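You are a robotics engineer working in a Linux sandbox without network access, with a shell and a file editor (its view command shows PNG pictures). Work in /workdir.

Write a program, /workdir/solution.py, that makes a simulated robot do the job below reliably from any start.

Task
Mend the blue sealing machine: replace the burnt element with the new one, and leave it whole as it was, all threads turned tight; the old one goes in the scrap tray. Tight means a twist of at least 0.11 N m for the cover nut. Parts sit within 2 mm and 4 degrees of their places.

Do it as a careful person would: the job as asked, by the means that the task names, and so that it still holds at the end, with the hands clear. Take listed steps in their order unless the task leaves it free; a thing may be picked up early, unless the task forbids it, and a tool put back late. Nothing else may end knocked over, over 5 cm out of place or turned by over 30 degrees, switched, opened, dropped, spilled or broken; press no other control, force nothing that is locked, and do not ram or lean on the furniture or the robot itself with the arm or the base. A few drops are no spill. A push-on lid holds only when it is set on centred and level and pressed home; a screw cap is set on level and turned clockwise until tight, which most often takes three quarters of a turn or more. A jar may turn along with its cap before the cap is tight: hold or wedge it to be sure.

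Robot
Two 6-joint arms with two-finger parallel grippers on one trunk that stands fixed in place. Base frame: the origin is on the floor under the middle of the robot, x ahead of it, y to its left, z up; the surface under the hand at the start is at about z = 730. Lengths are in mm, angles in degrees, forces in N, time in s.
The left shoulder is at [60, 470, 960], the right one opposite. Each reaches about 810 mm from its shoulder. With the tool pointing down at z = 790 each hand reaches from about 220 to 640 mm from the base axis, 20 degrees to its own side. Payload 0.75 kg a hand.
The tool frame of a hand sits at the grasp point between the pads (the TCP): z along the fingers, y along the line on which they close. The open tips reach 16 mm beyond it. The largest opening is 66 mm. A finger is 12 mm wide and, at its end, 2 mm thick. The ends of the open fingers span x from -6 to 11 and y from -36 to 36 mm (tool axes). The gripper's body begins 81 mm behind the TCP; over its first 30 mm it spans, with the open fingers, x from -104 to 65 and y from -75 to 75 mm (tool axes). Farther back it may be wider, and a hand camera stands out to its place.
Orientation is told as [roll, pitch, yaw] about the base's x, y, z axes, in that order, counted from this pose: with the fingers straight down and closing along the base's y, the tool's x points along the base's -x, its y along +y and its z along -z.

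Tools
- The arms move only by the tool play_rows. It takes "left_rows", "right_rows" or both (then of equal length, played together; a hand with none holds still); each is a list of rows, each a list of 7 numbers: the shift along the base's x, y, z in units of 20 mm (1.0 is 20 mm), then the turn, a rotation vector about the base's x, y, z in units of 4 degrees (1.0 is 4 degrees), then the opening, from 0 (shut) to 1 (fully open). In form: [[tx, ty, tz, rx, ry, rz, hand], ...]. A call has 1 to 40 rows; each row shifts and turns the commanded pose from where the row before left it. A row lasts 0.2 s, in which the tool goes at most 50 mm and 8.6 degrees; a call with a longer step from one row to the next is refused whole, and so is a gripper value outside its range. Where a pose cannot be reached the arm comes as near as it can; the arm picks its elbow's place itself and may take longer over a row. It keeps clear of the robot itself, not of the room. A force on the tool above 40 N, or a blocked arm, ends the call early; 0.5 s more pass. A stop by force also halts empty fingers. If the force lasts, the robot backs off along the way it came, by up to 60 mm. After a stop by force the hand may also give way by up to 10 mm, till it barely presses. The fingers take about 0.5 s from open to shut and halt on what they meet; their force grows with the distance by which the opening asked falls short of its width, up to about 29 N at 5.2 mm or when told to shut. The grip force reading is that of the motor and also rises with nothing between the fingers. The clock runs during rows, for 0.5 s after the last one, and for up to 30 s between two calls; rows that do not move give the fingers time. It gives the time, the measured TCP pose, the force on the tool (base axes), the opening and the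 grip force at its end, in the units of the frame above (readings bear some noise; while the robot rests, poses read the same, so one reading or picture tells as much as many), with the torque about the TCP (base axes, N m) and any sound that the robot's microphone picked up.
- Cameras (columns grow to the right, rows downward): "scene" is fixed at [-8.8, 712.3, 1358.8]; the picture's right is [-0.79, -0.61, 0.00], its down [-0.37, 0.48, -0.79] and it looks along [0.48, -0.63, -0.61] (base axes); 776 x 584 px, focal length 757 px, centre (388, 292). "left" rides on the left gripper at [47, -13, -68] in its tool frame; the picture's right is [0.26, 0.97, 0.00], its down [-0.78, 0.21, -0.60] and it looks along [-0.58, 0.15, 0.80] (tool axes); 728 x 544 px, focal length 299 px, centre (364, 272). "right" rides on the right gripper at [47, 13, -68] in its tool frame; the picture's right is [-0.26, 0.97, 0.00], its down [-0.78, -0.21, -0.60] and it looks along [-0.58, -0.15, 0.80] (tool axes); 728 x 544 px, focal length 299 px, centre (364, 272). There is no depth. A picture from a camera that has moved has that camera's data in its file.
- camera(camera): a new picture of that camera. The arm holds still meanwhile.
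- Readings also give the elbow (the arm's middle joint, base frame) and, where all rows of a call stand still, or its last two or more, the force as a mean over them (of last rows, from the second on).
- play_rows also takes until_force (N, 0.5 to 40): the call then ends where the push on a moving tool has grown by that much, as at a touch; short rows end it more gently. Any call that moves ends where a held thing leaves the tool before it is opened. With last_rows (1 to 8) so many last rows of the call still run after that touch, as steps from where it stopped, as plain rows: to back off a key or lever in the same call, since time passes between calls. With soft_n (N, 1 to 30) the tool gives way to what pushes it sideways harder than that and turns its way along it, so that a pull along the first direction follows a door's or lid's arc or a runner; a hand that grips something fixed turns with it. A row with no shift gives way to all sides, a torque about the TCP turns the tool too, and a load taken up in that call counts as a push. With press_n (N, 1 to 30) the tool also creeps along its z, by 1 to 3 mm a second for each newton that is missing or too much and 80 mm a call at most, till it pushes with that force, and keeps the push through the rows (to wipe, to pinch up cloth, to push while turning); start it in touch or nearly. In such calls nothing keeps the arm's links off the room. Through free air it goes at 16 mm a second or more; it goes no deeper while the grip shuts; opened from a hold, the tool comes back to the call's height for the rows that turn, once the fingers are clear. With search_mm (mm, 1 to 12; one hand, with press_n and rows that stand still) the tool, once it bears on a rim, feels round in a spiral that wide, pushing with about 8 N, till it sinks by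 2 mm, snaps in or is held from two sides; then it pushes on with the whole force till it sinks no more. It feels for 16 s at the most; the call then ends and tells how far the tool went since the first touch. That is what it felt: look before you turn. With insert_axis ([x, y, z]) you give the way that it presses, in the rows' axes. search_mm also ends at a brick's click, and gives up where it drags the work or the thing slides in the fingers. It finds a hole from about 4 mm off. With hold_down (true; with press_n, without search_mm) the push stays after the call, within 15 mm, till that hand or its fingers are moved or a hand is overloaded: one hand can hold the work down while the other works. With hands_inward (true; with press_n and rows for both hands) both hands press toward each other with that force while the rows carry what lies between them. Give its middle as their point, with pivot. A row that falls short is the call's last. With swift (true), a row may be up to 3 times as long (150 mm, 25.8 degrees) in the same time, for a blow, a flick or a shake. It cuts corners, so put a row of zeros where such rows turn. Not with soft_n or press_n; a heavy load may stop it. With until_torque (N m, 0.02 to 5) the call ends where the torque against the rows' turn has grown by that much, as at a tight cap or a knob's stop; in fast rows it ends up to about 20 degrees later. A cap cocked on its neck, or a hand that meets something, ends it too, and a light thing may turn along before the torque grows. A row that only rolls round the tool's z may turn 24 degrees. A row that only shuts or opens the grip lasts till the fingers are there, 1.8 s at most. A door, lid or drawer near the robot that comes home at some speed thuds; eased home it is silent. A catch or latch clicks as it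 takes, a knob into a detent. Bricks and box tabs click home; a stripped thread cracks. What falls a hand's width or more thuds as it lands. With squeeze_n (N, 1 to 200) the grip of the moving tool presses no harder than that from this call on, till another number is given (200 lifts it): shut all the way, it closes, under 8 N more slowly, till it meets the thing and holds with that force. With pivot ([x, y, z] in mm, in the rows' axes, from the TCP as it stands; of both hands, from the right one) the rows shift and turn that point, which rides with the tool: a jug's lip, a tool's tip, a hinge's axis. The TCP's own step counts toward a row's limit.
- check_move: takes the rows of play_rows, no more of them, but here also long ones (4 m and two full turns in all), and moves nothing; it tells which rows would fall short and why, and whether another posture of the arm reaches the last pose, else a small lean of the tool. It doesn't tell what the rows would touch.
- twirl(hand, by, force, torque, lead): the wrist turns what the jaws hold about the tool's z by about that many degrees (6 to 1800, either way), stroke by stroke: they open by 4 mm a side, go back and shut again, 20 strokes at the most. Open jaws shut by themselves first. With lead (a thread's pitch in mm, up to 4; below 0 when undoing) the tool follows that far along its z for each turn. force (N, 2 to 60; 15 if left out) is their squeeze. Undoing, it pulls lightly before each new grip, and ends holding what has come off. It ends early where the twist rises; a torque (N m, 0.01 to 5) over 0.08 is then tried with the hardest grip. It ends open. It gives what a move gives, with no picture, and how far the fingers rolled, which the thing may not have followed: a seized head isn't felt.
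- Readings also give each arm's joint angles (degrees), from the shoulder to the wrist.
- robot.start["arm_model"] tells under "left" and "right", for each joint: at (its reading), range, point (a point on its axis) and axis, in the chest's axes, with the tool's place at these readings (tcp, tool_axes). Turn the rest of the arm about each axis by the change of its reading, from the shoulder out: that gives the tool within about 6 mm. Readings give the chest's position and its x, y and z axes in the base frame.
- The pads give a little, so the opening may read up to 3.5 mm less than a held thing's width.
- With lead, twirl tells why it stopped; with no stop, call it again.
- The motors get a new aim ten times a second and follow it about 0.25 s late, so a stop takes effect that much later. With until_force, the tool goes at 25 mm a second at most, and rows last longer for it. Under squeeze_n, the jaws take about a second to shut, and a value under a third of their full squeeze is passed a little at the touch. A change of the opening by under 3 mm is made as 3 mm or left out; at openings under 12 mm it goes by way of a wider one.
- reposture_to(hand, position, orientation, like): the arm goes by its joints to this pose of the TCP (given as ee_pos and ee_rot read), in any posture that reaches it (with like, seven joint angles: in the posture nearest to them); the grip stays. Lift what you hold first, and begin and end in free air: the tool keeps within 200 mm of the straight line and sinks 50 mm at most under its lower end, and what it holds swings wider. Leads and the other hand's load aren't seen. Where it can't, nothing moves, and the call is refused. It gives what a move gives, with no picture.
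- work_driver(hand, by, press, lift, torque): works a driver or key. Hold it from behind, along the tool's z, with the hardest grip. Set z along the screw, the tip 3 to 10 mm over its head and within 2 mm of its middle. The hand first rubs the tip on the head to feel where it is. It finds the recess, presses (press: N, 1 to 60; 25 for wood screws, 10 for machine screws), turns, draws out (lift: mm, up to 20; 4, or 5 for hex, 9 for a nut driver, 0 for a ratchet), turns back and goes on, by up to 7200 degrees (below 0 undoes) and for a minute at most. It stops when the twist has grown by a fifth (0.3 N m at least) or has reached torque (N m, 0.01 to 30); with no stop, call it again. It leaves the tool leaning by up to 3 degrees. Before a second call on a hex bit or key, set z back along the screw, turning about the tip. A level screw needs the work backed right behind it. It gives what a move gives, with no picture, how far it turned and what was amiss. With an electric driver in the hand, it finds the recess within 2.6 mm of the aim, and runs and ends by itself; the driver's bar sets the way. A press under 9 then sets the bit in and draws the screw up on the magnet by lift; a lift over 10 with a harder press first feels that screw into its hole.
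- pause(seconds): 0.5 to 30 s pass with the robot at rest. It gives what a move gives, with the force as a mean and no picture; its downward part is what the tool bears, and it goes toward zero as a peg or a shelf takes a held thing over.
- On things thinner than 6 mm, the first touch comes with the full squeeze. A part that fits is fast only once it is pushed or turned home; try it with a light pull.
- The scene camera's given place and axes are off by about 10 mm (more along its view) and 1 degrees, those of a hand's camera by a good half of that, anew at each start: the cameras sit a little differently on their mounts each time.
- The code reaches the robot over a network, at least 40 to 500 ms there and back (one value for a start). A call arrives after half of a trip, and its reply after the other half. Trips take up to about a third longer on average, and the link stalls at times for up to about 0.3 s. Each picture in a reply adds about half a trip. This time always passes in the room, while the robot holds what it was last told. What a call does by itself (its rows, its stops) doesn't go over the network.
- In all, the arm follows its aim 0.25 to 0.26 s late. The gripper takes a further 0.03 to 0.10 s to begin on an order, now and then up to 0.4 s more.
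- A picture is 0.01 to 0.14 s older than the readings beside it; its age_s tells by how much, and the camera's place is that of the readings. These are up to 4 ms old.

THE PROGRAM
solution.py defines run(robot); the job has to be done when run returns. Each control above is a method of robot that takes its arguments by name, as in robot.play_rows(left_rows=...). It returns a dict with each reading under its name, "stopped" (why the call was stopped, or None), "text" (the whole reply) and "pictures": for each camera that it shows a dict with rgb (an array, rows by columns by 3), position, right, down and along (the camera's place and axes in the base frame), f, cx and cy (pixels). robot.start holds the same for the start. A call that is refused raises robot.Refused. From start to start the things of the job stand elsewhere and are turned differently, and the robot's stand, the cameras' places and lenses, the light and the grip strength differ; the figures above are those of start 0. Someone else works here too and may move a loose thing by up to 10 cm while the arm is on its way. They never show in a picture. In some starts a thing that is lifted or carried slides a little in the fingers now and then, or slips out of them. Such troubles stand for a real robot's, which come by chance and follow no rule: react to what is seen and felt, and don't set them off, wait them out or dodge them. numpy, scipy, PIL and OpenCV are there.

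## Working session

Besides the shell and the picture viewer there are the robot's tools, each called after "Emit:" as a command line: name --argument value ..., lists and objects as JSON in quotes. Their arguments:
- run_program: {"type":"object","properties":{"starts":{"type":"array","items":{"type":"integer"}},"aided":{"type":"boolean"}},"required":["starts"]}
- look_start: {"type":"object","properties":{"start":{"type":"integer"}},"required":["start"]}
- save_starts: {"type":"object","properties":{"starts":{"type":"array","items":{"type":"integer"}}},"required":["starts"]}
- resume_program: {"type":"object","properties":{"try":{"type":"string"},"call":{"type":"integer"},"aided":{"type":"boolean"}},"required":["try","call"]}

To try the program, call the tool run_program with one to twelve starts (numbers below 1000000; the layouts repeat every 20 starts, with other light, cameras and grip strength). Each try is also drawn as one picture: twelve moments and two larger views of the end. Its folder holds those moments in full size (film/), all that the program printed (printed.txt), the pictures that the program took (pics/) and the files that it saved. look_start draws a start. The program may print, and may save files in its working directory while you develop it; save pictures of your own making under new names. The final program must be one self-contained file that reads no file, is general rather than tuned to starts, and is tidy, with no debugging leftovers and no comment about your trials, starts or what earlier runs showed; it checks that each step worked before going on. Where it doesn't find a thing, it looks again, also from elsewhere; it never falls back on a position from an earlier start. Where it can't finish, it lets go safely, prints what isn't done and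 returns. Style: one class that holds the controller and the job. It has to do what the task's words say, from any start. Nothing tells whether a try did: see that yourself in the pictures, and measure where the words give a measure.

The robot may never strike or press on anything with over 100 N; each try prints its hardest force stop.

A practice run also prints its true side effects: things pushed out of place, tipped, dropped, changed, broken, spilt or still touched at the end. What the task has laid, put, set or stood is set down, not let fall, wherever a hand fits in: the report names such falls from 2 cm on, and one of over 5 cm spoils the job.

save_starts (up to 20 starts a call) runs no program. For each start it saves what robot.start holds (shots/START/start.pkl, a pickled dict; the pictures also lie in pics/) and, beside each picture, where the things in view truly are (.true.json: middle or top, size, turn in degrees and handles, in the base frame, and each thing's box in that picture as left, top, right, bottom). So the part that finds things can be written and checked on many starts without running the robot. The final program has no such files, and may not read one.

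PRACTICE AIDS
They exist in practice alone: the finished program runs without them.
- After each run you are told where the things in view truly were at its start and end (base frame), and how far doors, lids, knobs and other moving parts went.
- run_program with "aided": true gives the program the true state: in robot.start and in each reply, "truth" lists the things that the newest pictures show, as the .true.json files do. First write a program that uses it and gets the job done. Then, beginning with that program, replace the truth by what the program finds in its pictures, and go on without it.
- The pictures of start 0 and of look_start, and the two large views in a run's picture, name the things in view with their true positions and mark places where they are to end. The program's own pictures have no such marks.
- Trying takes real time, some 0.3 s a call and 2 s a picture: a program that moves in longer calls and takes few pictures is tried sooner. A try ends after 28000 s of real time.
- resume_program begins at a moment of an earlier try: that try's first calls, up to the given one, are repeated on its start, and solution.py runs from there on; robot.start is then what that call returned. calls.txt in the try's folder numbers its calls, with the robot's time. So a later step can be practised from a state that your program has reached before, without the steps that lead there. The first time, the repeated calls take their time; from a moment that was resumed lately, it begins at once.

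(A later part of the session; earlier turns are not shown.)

View /workdir/runs/076_start508/film.png

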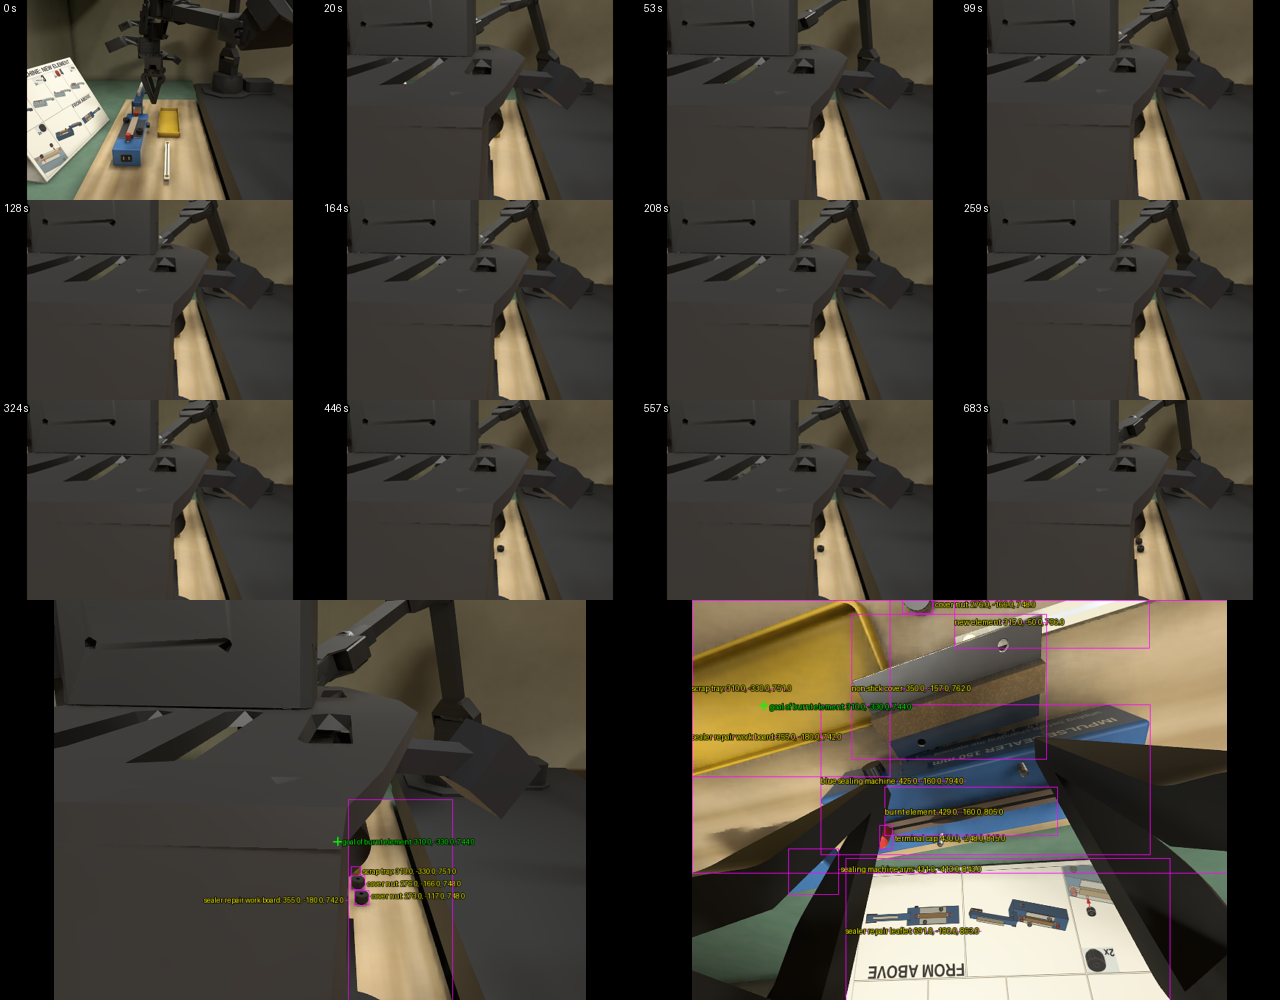

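```bash
cd /workdir && wc -l dev/*.py && sed -n 1,330p dev/job.py
```

```text
    15 dev/ba.py
    39 dev/ba1.py
    21 dev/base0.py
     9 dev/crop.py
   153 dev/debug.py
    63 dev/fingerfit.py
  1010 dev/job.py
    23 dev/kin.py
    37 dev/lk.py
     4 dev/m0.py
    18 dev/m1.py
    32 dev/m10.py
    30 dev/m11.py
    36 dev/m12.py
    18 dev/m13.py
     3 dev/m2.py
    27 dev/m3.py
    23 dev/m4.py
    38 dev/m5.py
    22 dev/m6.py
    41 dev/m7.py
    24 dev/m8.py
    33 dev/m9.py
     4 dev/mfinal.py
   157 dev/model.py
     9 dev/mont.py
    21 dev/summ.py
    65 dev/tools.py
   364 dev/vis.py
    27 dev/zoom.py
  2366 total


class Mender:
    """Replaces the sealer's element with one arm, guided by that arm's hand camera.

    Poses form a tree: each body has a pose in its carrier, which is the board, the sealer or the tool.
    A lost part has no carrier; its pose tells where on the board it was last.
    """

    def __init__(self, robot):
        self.robot = robot
        self.now = dict(robot.start)
        self.hand = None
        self.opening = 66.0
        self.replies = ""
        self.todo = list(STEPS)
        self.rooms = {}
        self.source = None
        self.absent = set()
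        self.tried = []
        self.offsets = np.zeros(6)
        self.gains = np.ones(3, np.float32)
        self.level = np.eye(4)
        self.poses = {"board": np.eye(4), "sealer": np.eye(4)}
        self.carriers = {"sealer": "board", "camera": "tool", **dict.fromkeys(FINGERS, "tool")}
        for name in (*NUTS, *CAPS, "cover", OLD):
            self.poses[name], self.carriers[name] = HOMES[name], "sealer"

    # ---- where things are ----

    def layout(self, steps=None):
        """The poses of the tool and of all bodies in the board's frame, each after its trial step."""
        steps = steps or {}
        local = {name: pose @ nudge(steps[name]) if name in steps else pose for name, pose in self.poses.items()}
        tool = self.forward(self.angles + self.offsets + steps.get("joints", 0))[0]
        placed = {"board": np.eye(4), "tool": inverse(local["board"]) @ tool}
        for name, carrier in self.carriers.items():
            placed[name] = placed[carrier] @ local[name]
        return placed

    def where(self, name):
        return self.layout()[name]

    def attach(self, name, carrier, pose=None):
        pose = self.where(name) if pose is None else pose
        self.poses[name], self.carriers[name] = inverse(self.where(carrier)) @ pose, carrier

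    def lose(self, name):
        self.poses[name] = self.where(name)
        del self.carriers[name]

    def bodies(self):
        return [name for name in self.carriers if name != "camera"]

    def holding(self):
        return next((name for name in HOMES if self.carriers.get(name) == "tool"), None)

    def over(self, point, yaw=0.0):
        """The tool pointing down at a point of the sealer's frame."""
        return self.where("sealer") @ upright(point, yaw)

    def off_home(self, name):
        """How far a part is from its place on the sealer."""
        return (inverse(self.where("sealer")) @ self.where(name))[:3, 3] - HOMES[name][:3, 3]

    def lies(self, name):
        """Whether a part lies flat on the bare board."""
        return abs(self.where(name)[2, 3]) < 3 and tilt_of(self.where(name)) < 3

    def standing(self, but):
        """The solid shapes on the board with their poses, but for those of one body."""
        layout = self.layout()
        return [(shape, layout[name]) for name in self.bodies() if name != but and self.carriers[name] != "tool"
                for shape in SHAPES[kind(name)] if shape["hides"]]

    def ground(self, places, but=None, margin=0.0):
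        """The height of what stands on the board at places, or within a margin of them."""
        heights = np.zeros(places.shape[:-1])
        for shape, pose in self.standing(but):
            axes = turn((0, 0, yaw_of(pose)))
            corners, turned = apply(pose, shape["corners"]) @ axes, places[..., :2] @ axes[:2, :2]
            within = (turned > corners.min(0)[:2] - margin) & (turned < corners.max(0)[:2] + margin)
            heights = np.maximum(heights, within.all(-1) * corners[:, 2].max())
        return heights

    def clearance(self, pose, name):
        """The least distance between other things and the hand when it comes to a pose to grip a part."""
        points = apply(pose, hand_points(GRIPS[kind(name)][2]))
        return min((apply(inverse(place), points) @ shape["planes"][:, :3].T + shape["planes"][:, 3]).max(1).min()
                   for shape, place in self.standing(name))

    def safe_height(self, route):
        """The least height of the tool at which the hand and its load pass over everything along a route."""
        held = self.holding()
        points = np.vstack([hand_points(66)[::3], hand_points(20)[::3]])
        if held:
            points = np.vstack([points, apply(self.poses[held], rim(*half_size(held), 0))])
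        poses = [between(a, b, share) for a, b in zip(route, route[1:]) for share in np.linspace(0, 1, 25)]
        places = np.array([apply(raised(pose, -pose[2, 3]), points) for pose in poses])
        return max((self.ground(places, margin=15) - places[..., 2]).max() + 15, TRAVEL_Z)

    # ---- the arm ----

    def stand_aside(self, hand):
        """Takes an arm out of the way to its own side, by its joints, since it may start stretched."""
        position = [330, 470 if hand == "left" else -470, 1040]
        self.now.update(self.robot.reposture_to(hand=hand, position=position, orientation=[0, 0, 0], like=FOLDED))

    def use_hand(self, hand):
        """Makes this the working arm, with its own model and camera."""
        self.hand, self.spin = hand, 1 if hand == "left" else -1
        model = self.robot.start["arm_model"][hand]
        chest = np.array(self.robot.start["chest position"])
        self.rest = np.array(model["at"])[JOINTS]
        self.ranges = np.array(model["range"])[JOINTS]
        self.pivots = np.array(model["point"])[JOINTS] + chest
        self.axes = unit(np.array(model["axis"])[JOINTS])
        self.home = frame(model["tcp"] + chest, Rotation.from_matrix(np.array(model["tool_axes"]).T).as_matrix())
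        mount = Rotation.from_euler("ZYX", (90 - 14.85 * self.spin, 0, -36.62), degrees=True)
        self.poses["camera"] = frame((47.5, -12.5 * self.spin, -68), mount.as_matrix())
        self.read()
        self.renew_aim()

    def renew_aim(self):
        """Commands the pose that the arm is in; after a stop that is known only roughly, and rolls would wobble."""
        aim = self.angles + SAG
        pose = self.forward(aim)[0]
        orientation = Rotation.from_matrix(pose[:3, :3] @ DOWN).as_euler("xyz", degrees=True)
        self.now.update(self.robot.reposture_to(hand=self.hand, position=pose[:3, 3].tolist(),
                                                orientation=orientation.tolist(), like=self.sense("joint angles")))
        self.read()
        self.aim, self.sag, self.adrift = aim, SAG, False
        self.lag = np.clip(aim - self.angles - SAG, -FRICTION, FRICTION)

    def forward(self, angles):
        """The tool's pose in the base frame at these joint angles, and the joints' axes and pivots."""
        pose, axes, pivots = np.eye(4), [], []
        for axis, pivot, rotation in zip(self.axes, self.pivots, turn(self.axes * (angles - self.rest)[:, None])):
            axes.append(pose[:3, :3] @ axis)
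            pivots.append(apply(pose, pivot))
            pose = pose @ frame(pivot - rotation @ pivot, rotation)
        return pose @ self.home, np.array(axes), np.array(pivots)

    def jacobian(self, angles):
        pose, axes, pivots = self.forward(angles)
        return np.vstack([np.radians(np.cross(axes, pose[:3, 3] - pivots).T), axes.T])

    def solve(self, pose, angles):
        for _ in range(60):
            change = np.linalg.solve(self.jacobian(angles), gap(self.forward(angles)[0], pose))
            angles = angles + change * min(1, 15 / max(np.abs(change).max(), 1e-9))
            if np.abs(change).max() < 1e-4:
                return angles
        raise RuntimeError("a pose is out of reach")

    def angles_for(self, pose, near):
        """The joint readings at which the tool truly has this pose on the board."""
        angles = self.solve(self.poses["board"] @ pose, near + self.offsets) - self.offsets
        return angles - WRIST * 360 * np.round(angles[5] / 360)

    def reachable(self, pose):
        """Whether the arm can take a pose with its joints off their stops."""
        try:
            angles = self.angles_for(pose, self.angles * (1 - WRIST))
        except RuntimeError:
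            return False
        return bool((abs(angles - self.ranges.mean(1)) < np.ptp(self.ranges, axis=1) / 2 - SPARE).all())

    def radius(self, places):
        """Level distance of places on the board from the shoulder."""
        return np.linalg.norm(places[..., :2] - apply(inverse(self.poses["board"]), self.pivots[0])[:2], axis=-1)

    def within_reach(self, pose):
        shoulder = apply(inverse(self.poses["board"]), self.pivots[0])
        radius = self.radius(pose[:3, 3])
        return frame((pose[:3, 3] - shoulder) * (1, 1, 0) * (np.clip(radius, *REACH) / radius - 1)) @ pose

    def lifted(self, pose, height):
        """A pose at a height at least, and nearer the shoulder if it is out of reach there."""
        pose = raised(pose, max(height - pose[2, 3], 0))
        return pose if self.reachable(pose) else self.within_reach(pose)

    def sense(self, reading):
        return self.now[f"{self.hand}_{reading}"]

    def read(self):
        axes = Rotation.from_euler("xyz", self.sense("ee_rot"), degrees=True).as_matrix() @ DOWN
        self.angles = self.solve(frame(self.sense("ee_pos"), axes), np.array(self.sense("joint angles"))[JOINTS])
        for finger, side in FINGERS.items():
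            self.poses[finger] = frame((0, side * self.sense("width") / 2, 0))

    def steer(self, aims, rest=2, **options):
        """Commands these joint angles, a row each; tells why the robot stopped, if it did."""
        steps = []
        for last, aim in zip([self.aim, *aims], aims):
            step = gap(self.forward(last)[0], self.forward(aim)[0])
            widest = 23 if np.array_equal(last[:5], aim[:5]) else 8.2
            count = int(max(np.linalg.norm(step[:3]) / 48, np.linalg.norm(step[3:]) / widest)) + 1
            steps += [step / count] * count
        rows = [[*(step / (20, 20, 20, 4, 4, 4)).tolist(), self.opening / 66] for step in steps + [STILL] * rest]
        bias, self.aim = self.aim - self.angles - self.lag, [self.aim, *aims][-1]
        for first in range(0, len(rows), 40):
            self.now.update(self.robot.play_rows(**{self.hand + "_rows": rows[first:first + 40]}, **options))
            self.replies += self.now["text"]
            self.read()
            if self.now["stopped"]:
                self.aim, bias, self.adrift = self.angles + self.sag, self.sag, True
                break
        self.lag = np.clip(self.aim - self.angles - bias, -FRICTION, FRICTION)
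        return self.now["stopped"]

    def follow(self, path, **options):
        """Drives the joints along a path, leading each one by its dead band."""
        bias, lag, aims = self.aim - self.angles - self.lag, self.lag, []
        for last, angles in zip([self.angles, *path], path):
            change = angles - last
            lag = lag + (np.sign(change) * FRICTION - lag) * np.minimum(np.abs(change) / 0.06, 1)
            aims.append(angles + bias + lag)
        stopped = self.steer(aims, **options)
        if not stopped:
            self.lag = np.clip(lag + path[-1] - self.angles, -FRICTION, FRICTION)
        return stopped

    def path_through(self, poses, pace):
        """Joint angles for straight moves of the tool through poses, at most about pace mm a row."""
        path, start = [self.angles], self.where("tool")
        for pose in poses:
            first = end = path[-1]
            for share in (0.25, 0.5, 0.75, 1.0):
                end = self.angles_for(between(start, pose, share), end)
            if abs(end[5]) > 172:
                end[5] = np.sign(end[5]) * 172
            step = gap(start, pose)
            swing = abs(end[0] - first[0]) + abs(end[5] - first[5]) + np.linalg.norm(step[3:5])
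            count = int(np.ceil(1.4 * max(np.linalg.norm(step[:3]) / pace, swing / 6.5, 0.1)))
            for t in np.arange(1, count + 1) / count:
                share = t - np.sin(2 * np.pi * t) / (4 * np.pi)
                angles = self.angles_for(between(start, pose, share), path[-1])
                path.append(np.r_[angles[:5], first[5] + share * (end[5] - first[5])])
            start = pose
        return path[1:]

    def move(self, *poses, pace=25.0):
        """A move through free air; where it ends tells how the joints sag in that posture."""
        stopped = self.follow(self.path_through(poses, pace))
        if stopped:
            raise RuntimeError(f"a move was {stopped}")
        force = self.sense("contact_force")
        if force[2] > 12 or np.linalg.norm(force) > 26 or np.linalg.norm(self.sense("moment")) > 0.9:
            raise RuntimeError("something is in the way")
        if np.linalg.norm(gap(self.where("tool"), poses[-1])[:3]) > 30:
            self.aim, self.lag, self.adrift = self.angles + self.sag, STILL, True
            raise RuntimeError("a move fell short")
        lead = self.aim - self.angles
        self.sag = np.clip(self.sag, lead - FRICTION - 0.2, lead + FRICTION + 0.2)

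    def reach(self, pose, pace=3.0, **options):
        """A move that may meet something: the soft joints then press by what is left of the way."""
        return self.follow(self.path_through([pose], pace), **options)

    def press(self, force, aside=(0, 0)):
        """Leads the joints so that the tool pushes down, and aside, with about these forces; 0 lets it rest."""
        push = self.poses["board"][:3, :3] @ (*aside, -force)
        lead = push @ self.jacobian(self.angles)[:3] * np.degrees(1) ** 2 / 1000 / STIFFNESS
        self.steer([self.angles + self.sag + lead])
        self.lag = np.clip(self.aim - self.angles - self.sag, -FRICTION, FRICTION)

    def roll(self, by, pace=22.0, **options):
        """Turns the wrist alone; above 0 is anticlockwise from above."""
        count = int(np.ceil(abs(by) / pace))
        return self.steer([self.aim + WRIST * self.spin * by * (k + 1) / count for k in range(count)], **options)

    def settle(self, pose, within=(1, 1, 1), tries=4):
        """Moves again and again until the tool is at a pose, to within so many mm along its own axes."""
        for _ in range(tries):
            miss = gap(np.eye(4), inverse(pose) @ self.where("tool"))
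            if (np.abs(miss) < (*within, 0.8, 0.8, 0.8)).all():
                return
            self.move(pose)

    def travel(self, pose, opening=None):
        """Goes up, across by the lowest clear route, and down to a pose."""
        start = self.where("tool")
        if np.linalg.norm(gap(start, pose) * (1, 1, 0, 1, 1, 1)) < 12 and opening is None:
            return self.move(pose)
        corners = [self.within_reach(frame((a[0, 3], b[1, 3], 0), between(start, pose, 0.5)[:3, :3]))
                   for a, b in ((start, pose), (pose, start))]
        route = min([[start, pose], *([start, corner, pose] for corner in corners)], key=self.safe_height)
        height = self.safe_height(route)
        route = [self.lifted(stop, height) for stop in route]
        if opening is not None and opening != self.opening:
            if start[2, 3] < height - 15:
                self.move(route[0])
            self.opening = opening
        self.move(*route, pose)

    def grip(self, opening, squeeze=None):
        self.opening = opening
        self.steer([], rest=3, **({"squeeze_n": squeeze} if squeeze else {}))

    # ---- seeing ----

    def picture(self, camera=None):
        camera = camera or self.hand
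        picture = self.robot.camera(camera=camera)["pictures"][camera]
        axes = Rotation.from_matrix(np.array([picture[key] for key in ("right", "down", "along")]).T).as_matrix()
        rgb = picture["rgb"].astype(np.float32) * self.gains
        return {"rgb": rgb, "soft": cv2.GaussianBlur(rgb, (0, 0), 1.2), "pose": frame(picture["position"], axes),
                "f": picture["f"], "centre": np.array([picture["cx"], picture["cy"]]) - 0.5,
                "size": np.array(rgb.shape[1::-1])}

    def owner(self, name, doubts):
        """The doubted pose that a body's outline tells about, if any."""
        if name in doubts:
            return name
        if name in FINGERS:
            return "camera" if "camera" in doubts else None
        return "sealer" if self.carriers[name] == "sealer" and "sealer" in doubts else None

    def shapes(self, name, wanted):
        """A body's shapes; those whose outlines are not wanted, or are covered, only hide others."""
        mounted = {part for part, carrier in self.carriers.items() if carrier == "sealer"}
        if name != "sealer" and name not in mounted:
            mounted = set()
        return [shape if wanted and not mounted.intersection(shape["under"]) else {**shape, "colour": None}
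                for shape in SHAPES[kind(name)]]

    def fit_view(self, view, doubts, covariance=None, reaches=(6, 4, 3)):
        """Steps for the doubted poses that fit a hand picture, their covariance, and outlines expected and found."""
        names = self.bodies()
```

```bash
cd /workdir && sed -n 330,720p dev/job.py
```

```text
        names = self.bodies()
        owners = [self.owner(name, doubts) for name in names]
        bodies = [self.shapes(name, owner) for name, owner in zip(names, owners)]

        def poses(x, which=names):
            layout = self.layout(dict(zip(doubts, x.reshape(-1, 6))))
            back = inverse(layout["camera"])
            return [back @ layout[name] for name in which]

        start = np.zeros((len(doubts), 6))
        for index, name in enumerate(doubts):
            if name in names:
                placed = poses(start)
                scene = [(shape, pose) for body, pose in zip(bodies, placed) for shape in body]
                own = [(shape, pose) for body, pose, owner in zip(bodies, placed, owners) if owner == name
                       for shape in body if shape["colour"]]
                start[index] = best_step(view, own, scene, placed[names.index(name)], doubts[name])
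        if covariance is None:
            covariance = np.diag(np.maximum(np.ravel(list(doubts.values())), 1e-3) ** 2)
        x, covariance, expected, found = fit(view, bodies, poses, start.ravel(), covariance, reaches)
        return dict(zip(doubts, x.reshape(-1, 6))), covariance, dict(zip(doubts, zip(expected, found)))

    def look(self, name="sealer", doubt=None, view=None, least=0.45):
        """Corrects the pose of a body from a hand picture, and tells whether so much of its outline shows.

        The sealer's pose is corrected with it, unless the body lies apart on the board.
        Bodies that should show and do not are noted as absent.
        """
        usual = HELD if self.carriers[name] == "tool" else ASKEW if tilt_of(self.poses[name]) > 2 else LOOSE
        loose = {"cover": PLAY} if self.carriers.get("cover") == "sealer" and name != "cover" else {}
        doubts = {"board": LEVEL, "sealer": SLID, **loose, name: doubt or usual.get(kind(name), LOOSE[kind(name)])}
        self.poses["board"] = self.level
        steps, _, outlines = self.fit_view(view or self.picture(), doubts)
        bodies = {name} if self.carriers[name] == "board" else {name, "sealer"}
        shown = {body for body in bodies if share_found(*outlines[body]) > (least if body == name else 0.45)}
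        self.absent = {body for body in bodies - shown if outlines[body][0].sum() > 12}
        if outlines["sealer"][1].sum() < 50:
            shown.discard("sealer")
        for body in shown.union(["board"] if shown else [], loose if "sealer" in shown else []):
            self.poses[body] = self.poses[body] @ nudge(steps[body])
        return name in shown

    def free_of_twin(self, name, places):
        """Whether a part could be at these places without being where its like is known to be."""
        if TWINS.get(name) not in self.carriers:
            return True
        return np.linalg.norm(places - self.where(TWINS[name])[:3, 3], axis=-1) > 1.7 * half_size(name)[0]

    def rests(self, name):
        """Whether a loose part is borne by what stands under it, neither sunk into that nor in the air."""
        points = apply(self.where(name), dots((0,), np.linspace(-1, 1, 9) * half_size(name)[1], 0))
        return abs((points[:, 2] - self.ground(points, name)).min()) < 18

    def best_fit(self, name, carrier, poses, doubt, view):
        """Fits a body to a picture from each of some poses; gives the best share of outline and that pose."""
        kept, results = (dict(self.poses), dict(self.carriers)), [(0.0, None)]
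        for pose in poses:
            self.poses[name], self.carriers[name] = pose, carrier
            for scale, reaches in ((1, (14, 10, 6, 4)), (0.5, (6, 4, 3))):
                steps, _, outlines = self.fit_view(view, {name: np.array(doubt) * scale}, reaches=reaches)
                self.poses[name] = self.poses[name] @ nudge(steps[name])
            if carrier == "tool" or name not in HOMES or (self.rests(name) and
                                                          self.free_of_twin(name, self.where(name)[:3, 3])):
                results.append((share_found(*outlines[name], max(half_size(name)[1], 12)), self.poses[name]))
        self.poses, self.carriers = kept
        return max(results, key=lambda result: result[0])

    def scorer(self, view, marks):
        layout = self.layout()
        screens = [(shape, inverse(layout["camera"]) @ layout[name]) for name in self.bodies()
                   if self.carriers[name] == "tool" for shape in SHAPES[kind(name)] if shape["hides"]]
        return mark_scorer(view, layout["camera"], marks, screens)

    def spot(self, name, view, centre, radius):
        """Seeks a loose thing round a place, by its colours and then its outline; gives that share and its pose."""
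        colours = self.scorer(view, MARKS[kind(name)])

        def score(guesses):
            allowed = (self.radius(guesses) < REACH[1] + 60) & (guesses[:, 2] > -3)
            return colours(guesses) * allowed * self.free_of_twin(name, guesses[:, :3])

        yaw, swing = (yaw_of(self.where(name)), 45) if name == "sealer" else (0, 0 if kind(name) in ROUND else 90)
        guesses = scatter((*centre[:2], 0, 0, 0, yaw), (radius, radius, 0, 0, 0, swing), int(radius * 400))
        if name in HOMES:
            guesses[:, 2] = self.ground(guesses, name)
        share, pose = 0.0, None
        for rise, doubt in LYING[kind(name)]:
            strides = np.multiply(doubt, (1, 1, doubt[3] > 0, 1, 1, 1))
            best = climb(score, guesses + (0, 0, rise, 0, 0, 0), strides, 4 if doubt[3] else 2)
            found = self.best_fit(name, "board", [guessed(g) for g, merit in zip(*best) if merit > 0.55], doubt, view)
            if found[0] > share + 0.03:
                share, pose = found
        if share and tilt_of(pose) < 3:
            pose, floor = flat(pose[:3, 3], yaw_of(pose)), self.ground(pose[:3, 3], name) if name in HOMES else 0
            if pose[2, 3] < floor + 5 and floor < 10:
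                pose[2, 3] = floor
        return share, pose

    def view_from(self, place, height, yaw=0.0):
        """A picture from above a place on the board; empty fingers are opened for it."""
        pose = self.within_reach(flat((*place[:2], 0), yaw_of(self.where("sealer")) + yaw) @ upright((10, 0, 0)))
        self.travel(raised(pose, max(height, self.safe_height([pose, pose]))), None if self.holding() else 66.0)
        if self.adrift:
            self.renew_aim()
        return self.picture()

    def lookouts(self):
        return apply(self.where("sealer"), [(x, y, 0) for x, y in LOOKOUTS])

    def confirm(self, name, pose):
        """Looks closely at where a loose thing should be, and takes its pose if it is there or near."""
        height = 190 if name == "tray" else max(TRAVEL_Z, pose[2, 3] + 120)
        view = self.view_from(pose[:3, 3], height, 0 if self.radius(pose[:3, 3]) > REACH[0] - 30 else 90 * self.spin)
        if name in self.carriers and self.look(name, view=view):
            return True
        share, pose = self.spot(name, view, pose[:3, 3], 60)
        if share < 0.66:
            return False
        self.attach(name, "board", pose)
        return self.look(name, view=view)

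    def locate(self, name):
        """Finds a loose thing: where it was, else round there, else anywhere on the board."""
        stands = [(place, 0) for place in self.lookouts()]
        if name in self.poses:
            last = self.where(name) if name in self.carriers else self.poses[name]
            if self.confirm(name, last):
                return
            stands[:0] = [(last[:3, 3], yaw) for yaw in (0, 110, -110)]
        for place, yaw in stands:
            view = self.view_from(place, 220, yaw)
            share, pose = self.spot(name, view, self.where("tool")[:3, 3], 260)
            if share > 0.4 and self.confirm(name, pose):
                return
        raise RuntimeError(f"the {name} was not found")

    def find_room(self, name):
        """A bare place on the board where a part can be set down and taken up again."""
        half, held = half_size(name), self.holding() == name
        yaw = yaw_of(self.where(name if held and kind(name) in ROUND else "sealer"))
        marks = [("wood", patch(*np.maximum(half + 10, (22, 26))))]

        def leeway(room):
            tools = [self.grasps(name, room)[0], *([self.carrying(name, room)] if held else [])]
            if held and not self.reachable(raised(tools[-1], TRAVEL_Z)):
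                return 0
            return min(13, *(self.clearance(tool, name) for tool in tools))

        lookouts = np.roll(self.lookouts(), 0 if kind(name) in ROUND else -1, axis=0)
        lookouts = lookouts[self.radius(lookouts) < REACH[1]]
        for (margin, spread), lookout in itertools.product(((22, 170), (9, 270)), lookouts):
            view = self.view_from(lookout, 220)
            self.look(view=view)
            rooms = scatter((*lookout, 0, 0, yaw), (spread, spread, 0, 0, 0, 0), 70 * spread)
            rooms = rooms[(self.radius(rooms) > REACH[0]) & (self.radius(rooms) < REACH[1])]
            rooms = rooms[self.scorer(view, marks)(rooms) > 0.93]
            covered = rooms[:, None, :3] + apply(flat((0, 0, 0), yaw), patch(*half))
            rooms = rooms[self.ground(covered, name, margin).max(1) == 0]
            rooms = rooms[np.argsort(np.linalg.norm(rooms[:, :3] - lookout, axis=1))][:600]
            leeways = [leeway(guessed(room)) for room in rooms]
            if max(leeways, default=0) > margin / 3:
                return guessed(rooms[np.argmax(leeways)])
        raise RuntimeError(f"there is no room for the {name}")

    def room_for(self, name):
        """The room that a part has been given, while nothing else has got there; or else a new one."""
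        room = self.rooms.get(name)
        if room is None or self.ground(apply(room, patch(*half_size(name))), name, 5).max() > room[2, 3] + 2:
            self.rooms[name] = self.find_room(name)
        return self.rooms[name]

    def sight_sealer(self, view, centre, radius):
        """How well the whole sealer shows in a picture, and its rough pose in the base frame."""
        guesses = scatter((*centre[:2], BOARD_Z, 0, 0, 0), (radius, radius, 0, 0, 0, 180), 150000)
        score = mark_scorer(view, view["pose"], MARKS["whole sealer"])
        (guess,), (merit,) = climb(score, guesses, (12, 12, 0, 0, 0, 6), 1)
        return merit, guessed(guess)

    def balance(self, view):
        """Takes the colour cast out of later pictures, going by the board's wood."""
        pixels = project(view, apply(inverse(self.where("camera")), dots(range(-100, 100, 5), range(-300, 300, 5), 0)))
        rgb = pixels_at(view["soft"], pixels[((pixels > 0) & (pixels < view["size"])).all(1)][None])[0]
        red, _, blue = rgb.T
        wood = rgb[(red > 50) & (red < 250) & (red > 1.15 * blue) & (red < 2.5 * blue)]
        if len(wood) > 50:
            self.gains = self.gains * (unit(WOOD) / np.median(unit(wood), axis=0)).astype(np.float32)

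    def calibrate(self, _):
        """Finds the sealer, and learns the joints' offsets and the camera's mount from several looks at it."""
        self.offsets, self.poses["cover"] = np.zeros(6), HOMES["cover"]
        for camera in ("scene", "left", "right"):
            merit, self.poses["board"] = self.sight_sealer(self.picture(camera), (400, 0), 400)
            if merit > 0.7:
                break
        else:
            raise RuntimeError("the sealer was not found")
        hand, idle = ("left", "right") if self.poses["board"][1, 3] > 0 else ("right", "left")
        self.stand_aside(idle)
        self.use_hand(hand)
        self.move(upright((0, 0, 210), 0 if abs(yaw_of(self.poses["board"])) < 90 else 180))
        view = self.picture()
        self.poses["board"] = self.sight_sealer(view, self.poses["board"][:3, 3], 150)[1]
        tool = inverse(self.poses["camera"])
        fingers = [(SHAPES[finger][0], tool @ self.poses[finger]) for finger in FINGERS]
        step = best_step(view, fingers, [], tool, (4, 4, 8, 0, 0, 0))
        self.poses["camera"] = nudge(-step) @ self.poses["camera"]
        doubts = {"joints": (1.5, 1.5, 1.5, 3, 3, 3), "camera": (4, 4, 6, 0.4, 0.4, 0.4),
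                  "board": (25, 25, 5, 0.3, 0.3, 5), "cover": (0.7, 0.7, 0, 0, 0, 0.4), "sealer": STILL}
        covariance = np.diag(np.maximum(np.ravel(list(doubts.values())), 1e-3) ** 2)
        reaches = (30, 24, 16, 10, 6, 4, 3)
        for stand in (None, (0, 0, 150, 0, 66), (0, -20, 150, 80, 30), (-10, 0, 150, 170, 50), (0, 40, 140, -90, 20),
                      (-50, 110, 160, -40, 66), (-50, -90, 160, 20, 40), (0, 0, 130, 0, 66)):
            if stand:
                before, self.opening = self.angles, stand[4]
                self.move(upright(stand[:3], stand[3]))
                covariance[:6, :6] += np.eye(6) * (0.02 + 0.006 * np.abs(self.angles - before)[:5].max()) ** 2
                view, reaches = self.picture(), (16, 10, 6, 4, 3, 3)
            steps, covariance, outlines = self.fit_view(view, doubts, covariance, reaches)
            if share_found(*outlines["sealer"]) < 0.3:
                raise RuntimeError("the sealer is not where it was seen")
            self.offsets = self.offsets + steps.pop("joints")
            for name, step in steps.items():
                self.poses[name] = self.poses[name] @ nudge(step)
            if not stand:
                self.balance(view)
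        self.attach("trunk", "board", inverse(self.poses["board"]))
        self.level = self.poses["board"]

    # ---- handling parts ----

    def grasps(self, name, pose):
        """The tool poses that grip a part lying at this pose, the handiest first; the later ones lean."""
        point, pads = GRIPS[kind(name)][0], frame((2, 0, 10))
        if kind(name) in ROUND:
            yaw = yaw_of(self.where("sealer"))
            square = [upright(apply(pose, point), yaw + extra) for extra in (0, -90, 90, -45, 45, 180)]
        else:
            first = 0 if abs(yaw_of(inverse(self.where("sealer")) @ pose)) < 90 else 180
            square = [pose @ flat((0, 0, 0), first + extra) @ upright(point, -90) for extra in (0, 180)]
        leans = [pads @ frame(axes=turn((0, lean, 0))) @ inverse(pads) for lean in (LEAN, -LEAN)]
        return square + [grasp @ lean for grasp in square for lean in leans if self.carriers[name] != "sealer"]

    def best_grasp(self, name, pose):
        """Which grasp to use: the first that is in reach and has room; round parts get another after a miss."""
        def merit(which, grasp):
            demerits = self.tried.count((name, which)) * self.lies(name) if kind(name) in ROUND else which > 0
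            reached = self.reachable(grasp) + self.reachable(raised(grasp, max(TRAVEL_Z - grasp[2, 3], 25)))
            return min(self.clearance(grasp, name), 2.5) - 3 * demerits + 100 * reached
        return int(np.argmax([merit(*option) for option in enumerate(self.grasps(name, pose))]))

    def approach(self, name):
        """Brings the open fingers round a part, looking again and again on the way."""
        guide = "sealer" if self.carriers[name] == "sealer" else name
        self.locate(guide)
        which = self.best_grasp(name, self.where(name))
        self.tried.append((name, which))
        if self.clearance(self.grasps(name, self.where(name))[which], name) < -8:
            raise RuntimeError(f"the hand has no room at the {name}")
        self.travel(backed(self.grasps(name, self.where(name))[which], 25), GRIPS[kind(name)][2])
        for height in (14, 0, None):
            self.look(guide)
            if guide in self.absent:
                raise RuntimeError(f"the {guide} is not where it was")
            grasp = self.grasps(name, self.where(name))[which]
            if height == 0 and kind(name) in STRIPS and grasp[2, 3] < TIP + 5:
                self.reach(grasp)
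                self.press(4)
            elif height is not None:
                self.settle(backed(grasp, height), (1, 1, 1.5 if height else 1), tries=3)

    def pick(self, name):
        """Grips a part and lifts it free; a cap is pulled off its post."""
        self.approach(name)
        pose, width = self.where(name), GRIPS[kind(name)][1]
        self.grip(0, 200)
        if not width - 3.5 < self.sense("width") < width + 1.5:
            self.lose(name)
            raise RuntimeError(f"the fingers missed the {name}")
        tool, carrier, self.source = self.where("tool"), self.carriers[name], pose
        self.attach(name, "tool", pose @ flat((0, 0, 0), yaw_of(inverse(pose) @ tool) + 90 * (kind(name) not in ROUND)))
        self.poses[name][1, 3] = 0
        for force in (13, 17, 21, 25) if name in CAPS and carrier == "sealer" else ():
            if gap(tool, self.where("tool"))[2] < 3:
                self.press(-force)
        risen = gap(tool, self.where("tool"))[2]
        self.follow(self.path_through([raised(tool, risen + height) for height in (4, 9, 16)], 3))
        self.check_hold()
        if name in NUTS and carrier == "sealer":
            self.look()
        if "sealer" in self.absent or gap(tool, self.where("tool"))[2] < 4:
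            self.reach(tool)
            self.release(name, carrier, pose)
            raise RuntimeError(f"the {name} does not come free")
        self.tried = []
        if self.leans_in_hand(name):
            self.rooms.pop(name, None)

    def leans_in_hand(self, name):
        return tilt_of(self.poses[name]) > LEAN / 2

    def fetch(self, name):
        """Takes up a part that is to be fitted; if the hand has to lean for it, it is first moved into the open."""
        self.pick(name)
        if self.leans_in_hand(name):
            self.put(name)
            self.pick(name)

    def dropped(self):
        """Tells whether the held part has left the fingers; it is then lost."""
        name = self.holding()
        if name and self.sense("width") < GRIPS[kind(name)][1] - 4:
            self.lose(name)
            self.poses[name][2, 3] = self.ground(self.poses[name][:3, 3])
            return True
        return False

    def check_hold(self):
        if self.dropped():
            raise RuntimeError("a part slipped out of the fingers")

    def look_in_hand(self, name):
        """Sees how the held part sits in the fingers, also if it has slid or swung."""
        self.check_hold()
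        view = self.picture()
        if not self.look(name, view=view):
            ways = (0,) if kind(name) in ROUND else (0, -12, 12, -24, 24)
            poses = [frame((slide, 0, TIP), turn((0, swing, 0))) @ frame((0, 0, -TIP)) @ self.poses[name]
                     for slide in ways for swing in ways]
            share, pose = self.best_fit(name, "tool", poses, SLIPPED[kind(name)], view)
            if share > 0.55:
                self.poses[name] = pose
                self.look(name, view=view)

    def carrying(self, name, pose):
        """The tool pose that brings the held part to a pose."""
        return pose @ inverse(self.poses[name])

    def put(self, name, room=None):
        """Sets the held part down, in its own room unless told another."""
        room = self.room_for(name) if room is None else room
        self.travel(raised(self.carrying(name, room), 18))
        self.look_in_hand(name)
        tool = self.carrying(name, room)
        tool = raised(tool, max(room[2, 3] + TIP - tool[2, 3], 0))
        self.settle(raised(tool, 6), (2, 2, 1.5), tries=2)
        self.check_hold()
        self.reach(raised(tool, -2))
        if gap(tool, self.where("tool"))[2] > 8:
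            raise RuntimeError(f"the {name} does not come down")
        self.release(name, "board", room)

    def release(self, name, carrier, pose):
        self.press(0)
        self.grip(GRIPS[kind(name)][2])
        self.attach(name, carrier, pose)
        self.move(raised(self.where("tool"), 22), pace=8)

    def seat_pose(self, name, height, shift=(0, 0)):
        """The tool pose that holds a part over its place on the sealer, its underside at a height."""
        yaw = -90 if name == CAPS[1] else 0
        return self.carrying(name, self.where("sealer") @ flat((*(HOMES[name][:2, 3] + shift), height), yaw))

    def height(self, name):
        return self.off_home(name)[2] + HOMES[name][2, 3]

    def lower(self, name, shift):
        """A light touch on the pins, then nudges; tells whether they slipped into the held part's holes."""
        entry, seat = SEATS[kind(name)]
        self.settle(self.seat_pose(name, entry + 3, shift), (1.3, 1.3, 2.5), tries=3)
        self.reach(self.seat_pose(name, entry - 4, shift), pace=2)
        for _ in range(6):
            self.check_hold()
            entered = self.height(name) < entry - 3.2
            self.reach(self.seat_pose(name, seat - 1.5, self.off_home(name)[:2]) if entered else
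                       self.seat_pose(name, self.height(name) - 1.2, shift), pace=2)
            push = self.sense("contact_force")[2]
            if entered and self.height(name) < seat + (4 if push > 13 else 2):
                return True
            if push > 17:
                break
        return False

    def insert(self, name):
        """Sets the held part on its pins, trying further and further round them."""
        entry = SEATS[kind(name)][0]
        self.travel(self.seat_pose(name, entry + 12))
        for attempt in range(10):
            self.look_in_hand(name)
            if "sealer" in self.absent:
                raise RuntimeError("the sealer is not where it was")
            shift = apply(flat((0, 0, 0), 137.5 * attempt), (0.7 * np.sqrt(attempt), 0, 0))[:2]
```

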